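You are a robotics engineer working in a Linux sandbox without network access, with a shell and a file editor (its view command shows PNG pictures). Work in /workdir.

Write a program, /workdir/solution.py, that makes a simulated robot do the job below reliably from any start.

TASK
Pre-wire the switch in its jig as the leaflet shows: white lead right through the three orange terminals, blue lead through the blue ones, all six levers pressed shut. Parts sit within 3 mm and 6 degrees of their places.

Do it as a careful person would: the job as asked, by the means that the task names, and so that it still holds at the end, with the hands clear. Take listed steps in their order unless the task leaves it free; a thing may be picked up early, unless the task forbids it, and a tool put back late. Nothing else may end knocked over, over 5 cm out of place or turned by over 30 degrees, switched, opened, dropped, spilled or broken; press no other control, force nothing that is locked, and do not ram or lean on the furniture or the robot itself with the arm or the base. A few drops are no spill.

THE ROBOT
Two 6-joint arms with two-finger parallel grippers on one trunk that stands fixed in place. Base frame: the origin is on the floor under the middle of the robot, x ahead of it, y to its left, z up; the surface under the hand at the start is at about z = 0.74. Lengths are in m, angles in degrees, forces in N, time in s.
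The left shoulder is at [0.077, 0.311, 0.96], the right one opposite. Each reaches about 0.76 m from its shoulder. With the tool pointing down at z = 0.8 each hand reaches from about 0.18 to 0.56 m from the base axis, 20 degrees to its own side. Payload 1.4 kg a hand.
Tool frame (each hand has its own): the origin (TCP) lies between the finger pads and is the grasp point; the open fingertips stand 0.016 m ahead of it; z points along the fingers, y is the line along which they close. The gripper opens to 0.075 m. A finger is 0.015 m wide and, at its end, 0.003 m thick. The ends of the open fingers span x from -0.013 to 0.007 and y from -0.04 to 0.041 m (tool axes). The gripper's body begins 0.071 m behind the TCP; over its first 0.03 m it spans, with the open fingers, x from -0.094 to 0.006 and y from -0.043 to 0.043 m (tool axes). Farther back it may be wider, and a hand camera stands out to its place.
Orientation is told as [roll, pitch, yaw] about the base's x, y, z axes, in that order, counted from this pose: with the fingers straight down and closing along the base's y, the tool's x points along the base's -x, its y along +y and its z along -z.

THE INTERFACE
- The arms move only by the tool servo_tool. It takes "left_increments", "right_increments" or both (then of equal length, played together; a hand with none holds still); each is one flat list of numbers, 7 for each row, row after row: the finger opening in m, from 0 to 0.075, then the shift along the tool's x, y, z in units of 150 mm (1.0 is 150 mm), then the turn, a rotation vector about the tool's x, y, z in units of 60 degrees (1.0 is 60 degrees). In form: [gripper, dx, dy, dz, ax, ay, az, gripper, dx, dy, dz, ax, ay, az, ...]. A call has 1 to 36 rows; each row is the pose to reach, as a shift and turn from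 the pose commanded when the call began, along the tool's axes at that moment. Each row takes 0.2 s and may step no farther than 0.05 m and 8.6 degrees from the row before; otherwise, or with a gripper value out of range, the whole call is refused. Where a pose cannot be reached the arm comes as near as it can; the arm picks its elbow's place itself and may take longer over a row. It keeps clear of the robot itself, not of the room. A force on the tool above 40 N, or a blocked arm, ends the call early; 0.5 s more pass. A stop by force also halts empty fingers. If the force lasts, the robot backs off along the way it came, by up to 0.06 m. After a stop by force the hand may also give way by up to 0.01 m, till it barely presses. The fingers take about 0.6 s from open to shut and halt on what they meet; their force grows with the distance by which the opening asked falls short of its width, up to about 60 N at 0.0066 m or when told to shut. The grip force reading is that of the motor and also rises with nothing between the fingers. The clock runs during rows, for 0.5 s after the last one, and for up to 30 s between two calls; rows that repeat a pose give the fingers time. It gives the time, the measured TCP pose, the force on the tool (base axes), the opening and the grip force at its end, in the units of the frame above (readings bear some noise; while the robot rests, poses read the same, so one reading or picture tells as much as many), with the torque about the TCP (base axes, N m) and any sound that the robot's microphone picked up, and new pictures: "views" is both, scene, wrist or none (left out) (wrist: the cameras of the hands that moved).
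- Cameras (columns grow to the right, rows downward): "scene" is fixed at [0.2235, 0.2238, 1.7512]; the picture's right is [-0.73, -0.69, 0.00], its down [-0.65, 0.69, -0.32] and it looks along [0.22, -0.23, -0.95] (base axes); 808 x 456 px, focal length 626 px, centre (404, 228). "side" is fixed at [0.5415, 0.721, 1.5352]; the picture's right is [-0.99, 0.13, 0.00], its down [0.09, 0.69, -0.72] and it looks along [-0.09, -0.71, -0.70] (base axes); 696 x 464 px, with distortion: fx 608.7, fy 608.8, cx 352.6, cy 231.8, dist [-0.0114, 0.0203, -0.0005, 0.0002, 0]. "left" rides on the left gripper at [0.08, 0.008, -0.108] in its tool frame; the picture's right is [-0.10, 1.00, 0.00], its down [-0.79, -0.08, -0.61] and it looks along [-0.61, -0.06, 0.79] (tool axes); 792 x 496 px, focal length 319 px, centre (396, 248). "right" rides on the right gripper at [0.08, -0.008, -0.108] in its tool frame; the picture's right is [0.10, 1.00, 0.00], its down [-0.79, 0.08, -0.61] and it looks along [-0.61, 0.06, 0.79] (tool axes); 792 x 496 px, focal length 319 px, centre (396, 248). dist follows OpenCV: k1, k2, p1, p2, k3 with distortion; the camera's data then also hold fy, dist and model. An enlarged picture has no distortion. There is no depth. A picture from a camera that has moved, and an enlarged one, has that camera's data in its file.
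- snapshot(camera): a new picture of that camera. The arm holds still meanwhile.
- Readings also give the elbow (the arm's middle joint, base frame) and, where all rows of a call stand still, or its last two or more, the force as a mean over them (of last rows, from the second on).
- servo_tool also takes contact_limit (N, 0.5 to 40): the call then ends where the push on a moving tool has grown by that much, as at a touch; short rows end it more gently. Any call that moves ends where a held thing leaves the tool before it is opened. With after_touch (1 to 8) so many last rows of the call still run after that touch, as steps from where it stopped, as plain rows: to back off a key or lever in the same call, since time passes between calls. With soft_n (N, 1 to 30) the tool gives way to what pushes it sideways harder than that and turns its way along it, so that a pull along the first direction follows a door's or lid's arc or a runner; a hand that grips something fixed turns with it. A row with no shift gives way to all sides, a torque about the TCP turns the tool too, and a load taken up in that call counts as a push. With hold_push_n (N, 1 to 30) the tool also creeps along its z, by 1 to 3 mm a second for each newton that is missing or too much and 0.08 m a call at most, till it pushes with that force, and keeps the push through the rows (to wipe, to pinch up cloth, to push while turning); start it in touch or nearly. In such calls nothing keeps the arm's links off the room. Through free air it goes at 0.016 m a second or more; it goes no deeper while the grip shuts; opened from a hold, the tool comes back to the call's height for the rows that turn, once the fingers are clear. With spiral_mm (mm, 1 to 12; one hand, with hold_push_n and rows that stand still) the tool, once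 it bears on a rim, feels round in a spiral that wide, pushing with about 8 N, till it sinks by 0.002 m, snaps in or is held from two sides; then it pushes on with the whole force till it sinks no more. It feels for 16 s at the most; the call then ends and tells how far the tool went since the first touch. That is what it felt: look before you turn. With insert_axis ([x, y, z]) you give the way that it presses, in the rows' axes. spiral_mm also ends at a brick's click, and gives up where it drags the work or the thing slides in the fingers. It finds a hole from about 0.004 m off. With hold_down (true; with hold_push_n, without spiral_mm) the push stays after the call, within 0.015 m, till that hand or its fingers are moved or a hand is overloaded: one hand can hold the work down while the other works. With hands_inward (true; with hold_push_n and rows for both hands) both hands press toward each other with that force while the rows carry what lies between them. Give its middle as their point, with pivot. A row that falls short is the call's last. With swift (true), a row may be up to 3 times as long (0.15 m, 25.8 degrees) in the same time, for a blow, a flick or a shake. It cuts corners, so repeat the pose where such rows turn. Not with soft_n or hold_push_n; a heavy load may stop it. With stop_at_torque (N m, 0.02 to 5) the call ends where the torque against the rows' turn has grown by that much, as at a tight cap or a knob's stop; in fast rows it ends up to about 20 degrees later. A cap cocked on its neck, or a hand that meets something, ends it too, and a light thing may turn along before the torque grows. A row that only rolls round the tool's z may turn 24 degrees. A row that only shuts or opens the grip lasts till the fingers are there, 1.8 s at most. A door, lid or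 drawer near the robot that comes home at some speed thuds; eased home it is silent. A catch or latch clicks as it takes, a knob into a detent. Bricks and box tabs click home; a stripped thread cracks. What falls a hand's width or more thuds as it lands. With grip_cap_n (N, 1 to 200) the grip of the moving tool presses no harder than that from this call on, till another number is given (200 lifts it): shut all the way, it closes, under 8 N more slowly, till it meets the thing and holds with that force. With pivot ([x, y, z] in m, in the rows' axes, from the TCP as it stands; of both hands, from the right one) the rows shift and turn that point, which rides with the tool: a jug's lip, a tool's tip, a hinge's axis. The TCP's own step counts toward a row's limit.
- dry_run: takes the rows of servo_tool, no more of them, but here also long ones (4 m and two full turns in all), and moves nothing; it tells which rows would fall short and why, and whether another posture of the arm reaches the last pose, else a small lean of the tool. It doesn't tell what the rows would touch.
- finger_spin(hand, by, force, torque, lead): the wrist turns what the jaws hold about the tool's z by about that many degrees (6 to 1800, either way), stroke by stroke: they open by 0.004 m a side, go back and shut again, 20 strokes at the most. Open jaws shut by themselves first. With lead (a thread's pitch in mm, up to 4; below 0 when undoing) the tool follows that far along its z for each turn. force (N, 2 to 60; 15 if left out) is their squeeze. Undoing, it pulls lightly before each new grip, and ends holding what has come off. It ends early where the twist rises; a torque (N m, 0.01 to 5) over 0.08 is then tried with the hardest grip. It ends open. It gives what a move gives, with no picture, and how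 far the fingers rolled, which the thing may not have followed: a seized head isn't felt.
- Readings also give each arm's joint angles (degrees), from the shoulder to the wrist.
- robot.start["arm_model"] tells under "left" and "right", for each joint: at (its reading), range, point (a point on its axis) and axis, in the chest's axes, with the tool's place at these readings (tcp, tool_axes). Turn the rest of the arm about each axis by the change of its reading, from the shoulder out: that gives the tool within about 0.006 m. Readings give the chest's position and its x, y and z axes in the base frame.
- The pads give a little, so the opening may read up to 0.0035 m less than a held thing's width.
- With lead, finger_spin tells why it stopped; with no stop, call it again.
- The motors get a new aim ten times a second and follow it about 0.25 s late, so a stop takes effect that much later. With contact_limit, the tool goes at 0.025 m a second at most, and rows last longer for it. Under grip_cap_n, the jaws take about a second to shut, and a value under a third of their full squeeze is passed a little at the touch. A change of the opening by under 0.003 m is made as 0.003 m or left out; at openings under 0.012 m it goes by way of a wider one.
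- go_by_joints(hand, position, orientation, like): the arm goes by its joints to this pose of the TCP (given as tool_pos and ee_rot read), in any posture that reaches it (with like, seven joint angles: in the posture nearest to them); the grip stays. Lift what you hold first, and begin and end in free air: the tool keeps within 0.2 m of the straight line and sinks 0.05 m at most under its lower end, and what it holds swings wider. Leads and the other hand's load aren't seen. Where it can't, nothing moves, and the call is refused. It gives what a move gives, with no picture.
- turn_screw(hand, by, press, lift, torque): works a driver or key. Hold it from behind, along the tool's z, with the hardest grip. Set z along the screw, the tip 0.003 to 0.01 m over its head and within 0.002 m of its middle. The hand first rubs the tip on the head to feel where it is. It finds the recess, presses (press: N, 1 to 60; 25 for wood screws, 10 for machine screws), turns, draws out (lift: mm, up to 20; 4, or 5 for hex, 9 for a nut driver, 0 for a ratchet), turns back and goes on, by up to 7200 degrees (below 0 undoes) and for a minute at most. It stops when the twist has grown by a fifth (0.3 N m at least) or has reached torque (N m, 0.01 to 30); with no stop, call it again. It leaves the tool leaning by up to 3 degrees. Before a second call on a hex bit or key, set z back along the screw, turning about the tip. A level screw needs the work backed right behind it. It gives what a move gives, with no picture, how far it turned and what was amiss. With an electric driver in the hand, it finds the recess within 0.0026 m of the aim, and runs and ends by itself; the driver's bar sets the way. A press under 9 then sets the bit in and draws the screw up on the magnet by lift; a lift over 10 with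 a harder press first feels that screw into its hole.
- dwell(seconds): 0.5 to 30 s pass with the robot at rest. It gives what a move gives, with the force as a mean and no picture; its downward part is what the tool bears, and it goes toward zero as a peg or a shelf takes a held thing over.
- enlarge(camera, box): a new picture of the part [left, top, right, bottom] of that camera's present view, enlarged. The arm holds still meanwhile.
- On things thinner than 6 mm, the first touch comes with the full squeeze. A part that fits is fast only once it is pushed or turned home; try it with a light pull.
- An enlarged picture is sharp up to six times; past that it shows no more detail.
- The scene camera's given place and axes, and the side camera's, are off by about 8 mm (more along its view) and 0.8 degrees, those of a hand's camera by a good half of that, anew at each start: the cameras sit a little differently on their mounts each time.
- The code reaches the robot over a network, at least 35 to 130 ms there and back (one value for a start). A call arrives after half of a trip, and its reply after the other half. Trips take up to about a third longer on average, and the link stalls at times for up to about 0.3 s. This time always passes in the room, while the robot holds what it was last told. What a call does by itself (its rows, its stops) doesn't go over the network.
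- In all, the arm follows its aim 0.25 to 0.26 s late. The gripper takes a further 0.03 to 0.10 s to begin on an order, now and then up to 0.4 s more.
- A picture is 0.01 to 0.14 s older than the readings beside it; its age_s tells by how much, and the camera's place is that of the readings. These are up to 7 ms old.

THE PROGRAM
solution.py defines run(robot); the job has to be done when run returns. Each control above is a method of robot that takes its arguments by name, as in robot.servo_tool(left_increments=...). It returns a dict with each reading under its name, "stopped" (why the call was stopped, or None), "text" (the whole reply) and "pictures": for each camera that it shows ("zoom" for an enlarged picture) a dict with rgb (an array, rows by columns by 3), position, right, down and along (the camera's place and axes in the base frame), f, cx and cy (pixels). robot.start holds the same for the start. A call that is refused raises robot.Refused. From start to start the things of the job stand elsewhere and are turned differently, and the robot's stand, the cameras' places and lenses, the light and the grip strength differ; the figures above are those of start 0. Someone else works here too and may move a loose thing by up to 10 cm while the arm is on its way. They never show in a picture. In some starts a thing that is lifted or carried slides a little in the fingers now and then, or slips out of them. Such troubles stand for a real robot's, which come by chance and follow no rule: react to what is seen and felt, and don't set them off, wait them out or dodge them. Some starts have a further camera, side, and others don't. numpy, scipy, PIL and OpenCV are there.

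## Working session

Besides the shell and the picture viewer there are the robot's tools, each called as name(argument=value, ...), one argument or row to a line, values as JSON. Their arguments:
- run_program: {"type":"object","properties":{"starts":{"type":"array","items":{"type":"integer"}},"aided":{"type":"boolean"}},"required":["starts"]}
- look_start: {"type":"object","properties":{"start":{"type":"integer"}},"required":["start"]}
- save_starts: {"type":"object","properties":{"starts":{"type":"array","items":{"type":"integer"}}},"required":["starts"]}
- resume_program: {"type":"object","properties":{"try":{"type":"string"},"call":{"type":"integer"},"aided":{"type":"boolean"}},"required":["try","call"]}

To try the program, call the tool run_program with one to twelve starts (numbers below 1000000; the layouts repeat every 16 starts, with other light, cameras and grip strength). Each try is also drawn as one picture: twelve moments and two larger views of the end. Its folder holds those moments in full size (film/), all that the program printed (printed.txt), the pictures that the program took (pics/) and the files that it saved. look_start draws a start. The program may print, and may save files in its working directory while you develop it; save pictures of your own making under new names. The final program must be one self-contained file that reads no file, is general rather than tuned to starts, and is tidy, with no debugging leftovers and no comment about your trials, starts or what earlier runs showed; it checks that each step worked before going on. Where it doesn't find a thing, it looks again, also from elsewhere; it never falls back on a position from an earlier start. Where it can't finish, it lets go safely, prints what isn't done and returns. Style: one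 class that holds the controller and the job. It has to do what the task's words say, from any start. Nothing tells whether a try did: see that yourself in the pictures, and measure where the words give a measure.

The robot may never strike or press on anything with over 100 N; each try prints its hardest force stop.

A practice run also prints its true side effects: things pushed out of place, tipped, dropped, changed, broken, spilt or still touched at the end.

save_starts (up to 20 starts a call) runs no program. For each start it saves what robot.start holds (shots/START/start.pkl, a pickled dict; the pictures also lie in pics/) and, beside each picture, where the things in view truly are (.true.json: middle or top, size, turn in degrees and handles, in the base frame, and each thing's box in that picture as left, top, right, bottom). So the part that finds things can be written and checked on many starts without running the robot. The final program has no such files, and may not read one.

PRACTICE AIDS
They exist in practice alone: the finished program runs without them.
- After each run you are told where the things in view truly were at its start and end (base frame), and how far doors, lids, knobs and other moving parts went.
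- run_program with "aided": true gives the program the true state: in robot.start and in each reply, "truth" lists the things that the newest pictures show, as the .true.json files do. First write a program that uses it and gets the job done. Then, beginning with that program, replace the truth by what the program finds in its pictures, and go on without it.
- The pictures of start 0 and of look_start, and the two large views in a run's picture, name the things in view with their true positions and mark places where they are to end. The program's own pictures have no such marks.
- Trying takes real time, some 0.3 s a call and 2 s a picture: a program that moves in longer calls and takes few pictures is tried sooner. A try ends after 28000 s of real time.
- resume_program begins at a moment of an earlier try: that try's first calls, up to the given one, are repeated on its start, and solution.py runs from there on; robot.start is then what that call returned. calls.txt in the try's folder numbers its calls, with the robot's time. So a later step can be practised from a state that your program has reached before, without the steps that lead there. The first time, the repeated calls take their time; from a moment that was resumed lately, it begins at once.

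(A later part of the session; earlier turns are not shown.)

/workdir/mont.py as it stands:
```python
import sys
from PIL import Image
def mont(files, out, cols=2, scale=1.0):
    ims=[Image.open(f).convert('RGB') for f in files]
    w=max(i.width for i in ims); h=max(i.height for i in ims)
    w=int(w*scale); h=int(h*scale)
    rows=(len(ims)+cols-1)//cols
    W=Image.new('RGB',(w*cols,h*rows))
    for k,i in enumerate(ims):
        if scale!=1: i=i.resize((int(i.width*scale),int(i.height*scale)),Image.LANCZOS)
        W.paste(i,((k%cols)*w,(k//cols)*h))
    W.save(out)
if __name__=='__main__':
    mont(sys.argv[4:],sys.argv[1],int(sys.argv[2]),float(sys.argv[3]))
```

View /tmp/m.png

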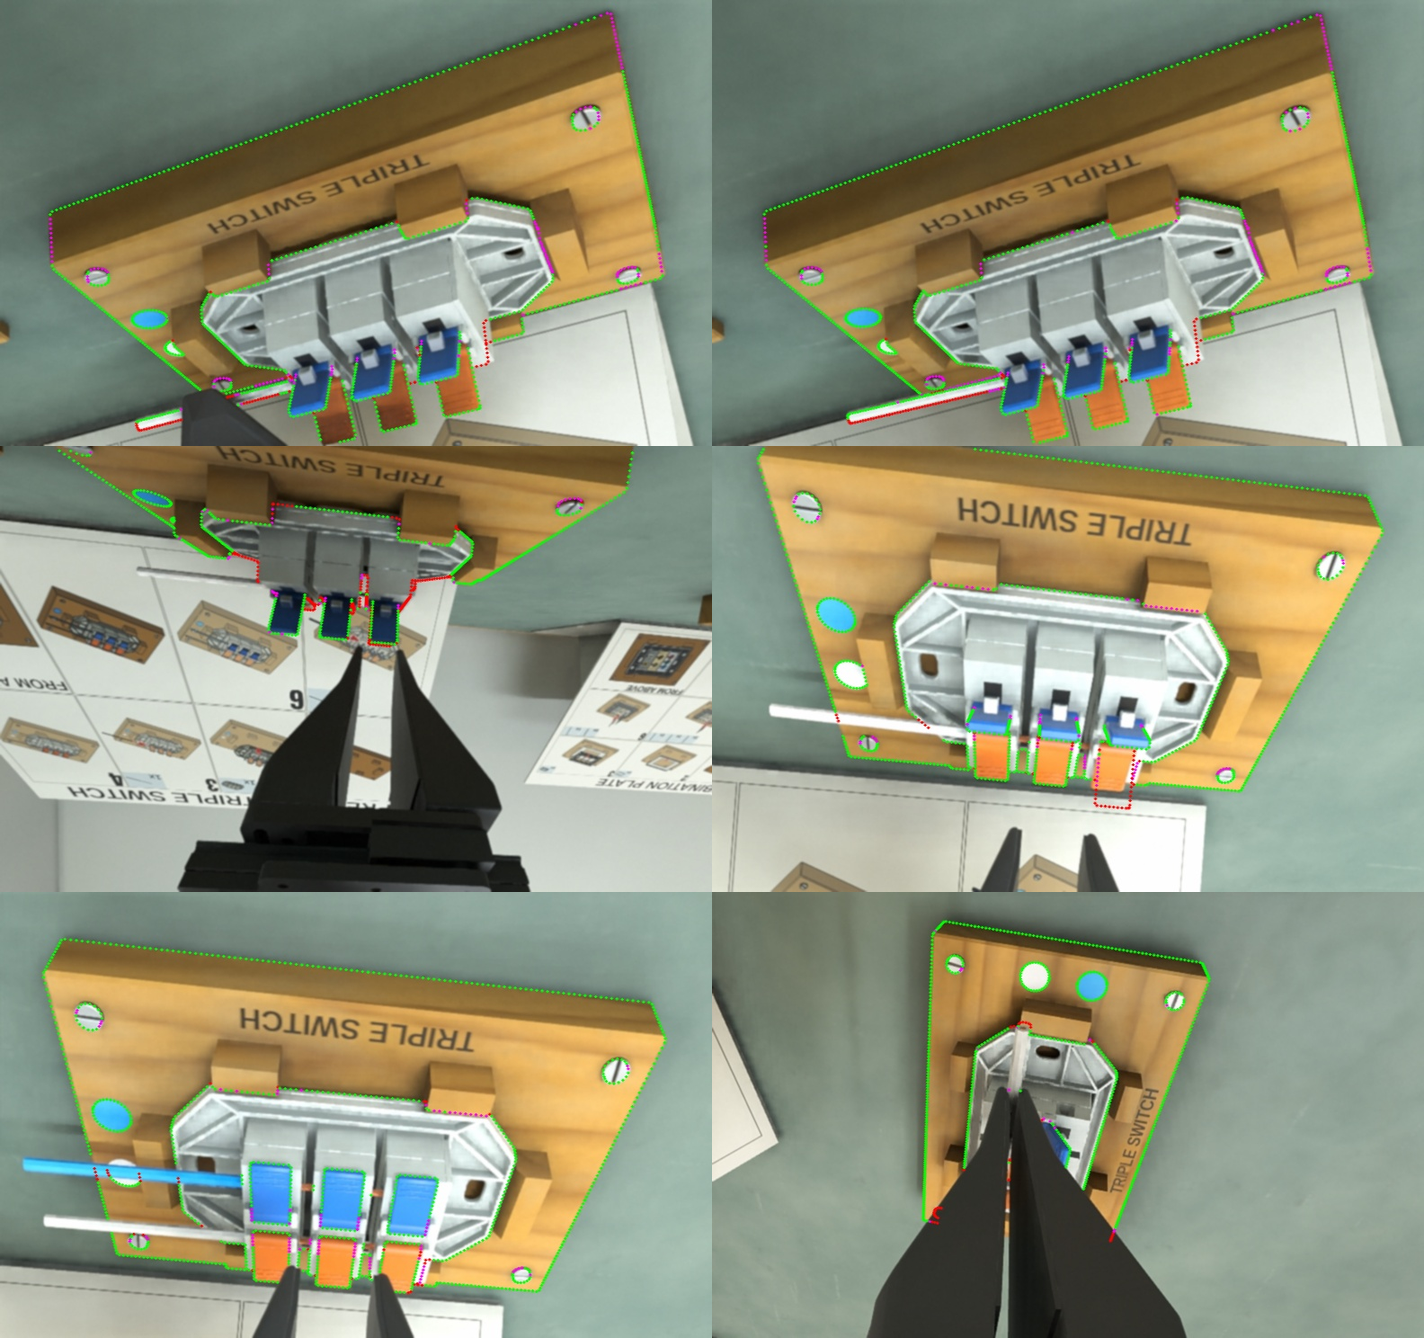

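```bash
cd /workdir && sed -n '/^ 11[0-9]\./,/^ 156/p' runs/026_start3/dbg.txt | cut -c1-210 | head -50; python3 mont.py /tmp/m.png 2 0.9 runs/026_start3/v0{25,26,27,28}.jpg
```

```text
 110.2 v21 right camera white OK share 0.84 n 177 inn [ 2.22 -0.38 -2.37 -0.07 -0.07 -0.08] sig [5.2  3.16 8.4  0.38 0.76 2.04] chi 1.3
 112.7 v22 right camera white OK share 0.90 n 197 inn [-1.25 -0.62 -0.92  0.02  0.18 -0.02] sig [4.7  1.07 6.52 0.35 0.69 0.23] chi 1.1
 118.9 v23 right camera white OK share 0.78 n 35 inn [-2.27 -0.41 -2.09  0.   -0.01 -0.19] sig [4.98 0.79 5.18 0.19 2.01 0.74] chi 0.6
 122.3 v24 right camera jig OK share 0.94 n 409 inn [ 2.89  1.64  0.71  0.07 -0.3  -0.22] sig [2.6  2.43 2.83 0.41 0.34 0.39] chi 1.5
 122.3 v24 right camera switch OK share 0.92 n 132 inn [ 0.37 -0.    0.51 -0.04 -0.01 -0.02] sig [1.37 0.32 1.66 0.29 0.36 0.26] chi 0.4
 122.3 v24 right camera white FAIL share 0.00 n 0 inn [-0.  0. -0.  0.  0.  0.] sig [4.83 0.72 5.07 0.19 1.81 0.47] chi 0.0
 130.8 v25 right camera jig OK share 0.64 n 116 inn [-0.76 -0.44 -0.03  0.07 -0.01  0.16] sig [2.04 1.68 2.06 0.32 0.27 0.26] chi 0.7
 130.8 v26 left camera jig OK share 0.92 n 465 inn [ 0.27  0.55 -1.61 -0.32  0.03  0.18] sig [5.02 4.11 5.22 0.5  0.68 0.52] chi 1.1
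 130.8 v26 left camera switch OK share 0.86 n 308 inn [ 0.53  0.12 -0.32  0.45 -0.34  0.06] sig [0.94 2.37 1.55 0.27 0.35 0.25] chi 2.3
 130.8 v26 left camera white OK share 0.93 n 199 inn [-0.59  0.5   0.15  0.01 -0.86  0.16] sig [ 8.76 12.99  9.67  0.26  1.83  0.51] chi 1.0
 130.8 TIP [-28.73   0.09   4.15]
 130.8 TELL white [ 535.85 -107.75  785.41] yaw -90.2 truth ([0.536, -0.114, 0.785], -90.0, 9) in switch: est [114.12  10.67  27.13] true [114.  10.  27.]
 135.1 v27 right camera jig OK share 0.78 n 184 inn [-0.48 -0.21 -0.27  0.04 -0.04  0.12] sig [1.74 1.03 1.55 0.25 0.25 0.24] chi 0.6
 135.1 v28 left camera jig OK share 0.90 n 460 inn [ 0.12  0.6  -0.39 -0.16  0.06 -0.  ] sig [1.03 2.36 1.67 0.18 0.19 0.19] chi 1.0
 135.1 v28 left camera switch OK share 0.87 n 311 inn [ 0.15 -0.08 -0.1   0.23 -0.06  0.01] sig [0.72 2.27 1.38 0.21 0.2  0.21] chi 1.4
 135.1 v28 left camera white OK share 0.90 n 186 inn [ 1.18  2.15 -1.65  0.   -0.05  0.05] sig [ 7.49 12.82  9.76  0.24  0.39  0.45] chi 0.4
 135.1 TIP [-2.54 -1.45  0.39]
 135.1 TELL white [534.33 -81.6  781.61] yaw -90.0 truth ([0.535, -0.088, 0.781], -90.0, 10) in switch: est [87.93  9.33 23.25] true [88.  9. 23.]
 139.6 v29 right camera jig OK share 0.76 n 176 inn [-1.06 -0.5  -0.05  0.04 -0.01  0.11] sig [1.76 1.12 1.62 0.25 0.26 0.24] chi 0.9
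 139.6 v30 left camera jig OK share 0.90 n 468 inn [ 0.22  0.55 -0.17 -0.09  0.02 -0.02] sig [0.67 2.24 1.45 0.15 0.15 0.15] chi 1.1
 139.6 v30 left camera switch OK share 0.85 n 307 inn [ 0.16  0.04  0.01  0.14 -0.03  0.01] sig [0.68 2.22 1.34 0.18 0.16 0.19] chi 1.1
 139.6 v30 left camera white OK share 0.95 n 193 inn [ 1.23  1.89 -1.25  0.   -0.06  0.06] sig [ 7.57 12.88  9.73  0.23  0.37  0.44] chi 0.5
 139.6 TIP [-2.76  0.69  1.01]
 139.6 TELL white [536.51 -81.82 781.81] yaw -89.9 truth ([0.537, -0.089, 0.781], -90.0, 10) in switch: est [88.16 11.57 23.41] true [89. 11. 23.]
 142.0 v31 right camera jig OK share 0.78 n 215 inn [-0.34  0.08 -0.    0.08  0.    0.  ] sig [1.47 0.71 1.3  0.21 0.24 0.2 ] chi 0.4
 142.0 v32 left camera jig OK share 0.89 n 457 inn [ 0.21  0.54 -0.34 -0.09  0.02 -0.02] sig [0.66 2.21 1.42 0.14 0.14 0.14] chi 0.7
 142.0 v32 left camera switch OK share 0.87 n 300 inn [-0.69  0.05 -0.14  0.2  -0.04  0.1 ] sig [1.2  2.21 1.36 0.34 0.34 0.35] chi 1.0
 142.0 v32 left camera white OK share 0.92 n 165 inn [ 1.43  1.86 -1.48 -0.    0.04  0.09] sig [ 7.13 12.83  9.8   0.22  1.06  1.09] chi 0.4
 142.0 TIP [10.38  0.57  0.33]
 142.0 TELL white [536.63 -67.91 781.2 ] yaw -89.5 truth ([0.538, -0.074, 0.781], -90.0, 10) in switch: est [75.02 11.74 22.82] true [75. 12. 23.]
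 142.0 TRIAL (0, 0.3) from [-2.76  0.69  1.01] to [10.38  0.57  0.33]
 144.5 v33 right camera jig OK share 0.84 n 275 inn [-0.02 -0.54 -0.19 -0.   -0.13  0.03] sig [1.4  0.76 1.34 0.21 0.23 0.2 ] chi 0.9
 144.5 v34 left camera jig OK share 0.85 n 450 inn [ 0.13  0.45 -0.25 -0.09  0.03 -0.01] sig [0.65 2.19 1.41 0.14 0.14 0.14] chi 0.7
 144.5 v34 left camera switch OK share 0.86 n 296 inn [-0.06  0.16 -0.05  0.08 -0.01 -0.07] sig [1.21 2.2  1.37 0.37 0.35 0.39] chi 0.3
 144.5 v34 left camera white OK share 0.83 n 115 inn [ 0.86  2.09 -1.8   0.    0.19  0.05] sig [ 6.34 12.82  9.82  0.22  1.2   1.32] chi 0.4
 144.5 TIP [30.84  0.42  0.43]
 144.5 TELL white [536.29 -47.36 781.12] yaw -89.5 truth ([0.537, -0.054, 0.781], -90.0, 10) in switch: est [54.56 11.59 22.74] true [55. 11. 23.]
 146.8 v35 right camera jig OK share 0.86 n 328 inn [ 0.25  0.32  0.09  0.05 -0.06 -0.06] sig [1.3  0.72 1.33 0.2  0.22 0.19] chi 0.6
 146.8 v36 left camera jig OK share 0.84 n 446 inn [ 0.17  0.48 -0.24 -0.07 -0.   -0.02] sig [0.65 2.17 1.4  0.13 0.13 0.13] chi 0.7
 146.8 v36 left camera switch OK share 0.84 n 288 inn [ 0.12  0.25 -0.14  0.02 -0.02 -0.06] sig [1.2  2.2  1.37 0.37 0.35 0.39] chi 0.2
 146.8 v36 left camera white OK share 0.86 n 93 inn [ 0.61  1.34 -1.06 -0.    0.14 -0.02] sig [ 5.75 12.79  9.86  0.22  1.31  1.48] chi 0.2
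 146.8 TIP [46.03  0.38  0.51]
 146.8 TELL white [536.17 -32.14 781.14] yaw -89.6 truth ([0.537, -0.039, 0.781], -90.0, 10) in switch: est [39.37 11.56 22.79] true [40. 11. 23.]
 148.9 v37 right camera jig OK share 0.89 n 349 inn [ 0.15 -0.04 -0.46 -0.01 -0.03 -0.09] sig [1.21 0.65 1.3  0.19 0.2  0.18] chi 0.7
 148.9 v38 left camera jig OK share 0.83 n 433 inn [ 0.19  0.45 -0.23 -0.05 -0.01 -0.02] sig [0.65 2.16 1.39 0.13 0.13 0.13] chi 0.7
 148.9 v38 left camera switch OK share 0.83 n 285 inn [ 0.22 -0.12  0.15  0.18 -0.12 -0.15] sig [1.2  2.2  1.37 0.37 0.35 0.39] chi 0.8
 148.9 v38 left camera white OK share 0.85 n 75 inn [ 0.01 -0.04  0.27  0.   -0.07 -0.02] sig [ 5.39 12.77  9.85  0.21  1.39  1.6 ] chi 0.3
 148.9 TIP [54.96  0.32  1.85]
 148.9 TELL white [535.94 -23.43 782.64] yaw -89.7 truth ([0.537, -0.03, 0.782], -90.0, 10) in switch: est [30.44 11.53 24.18] true [30. 12. 24.]
 151.0 v39 right camera jig OK share 0.88 n 348 inn [-1.4  -0.73  0.26  0.02  0.04  0.12] sig [1.19 0.65 1.31 0.19 0.2  0.18] chi 2.1
```

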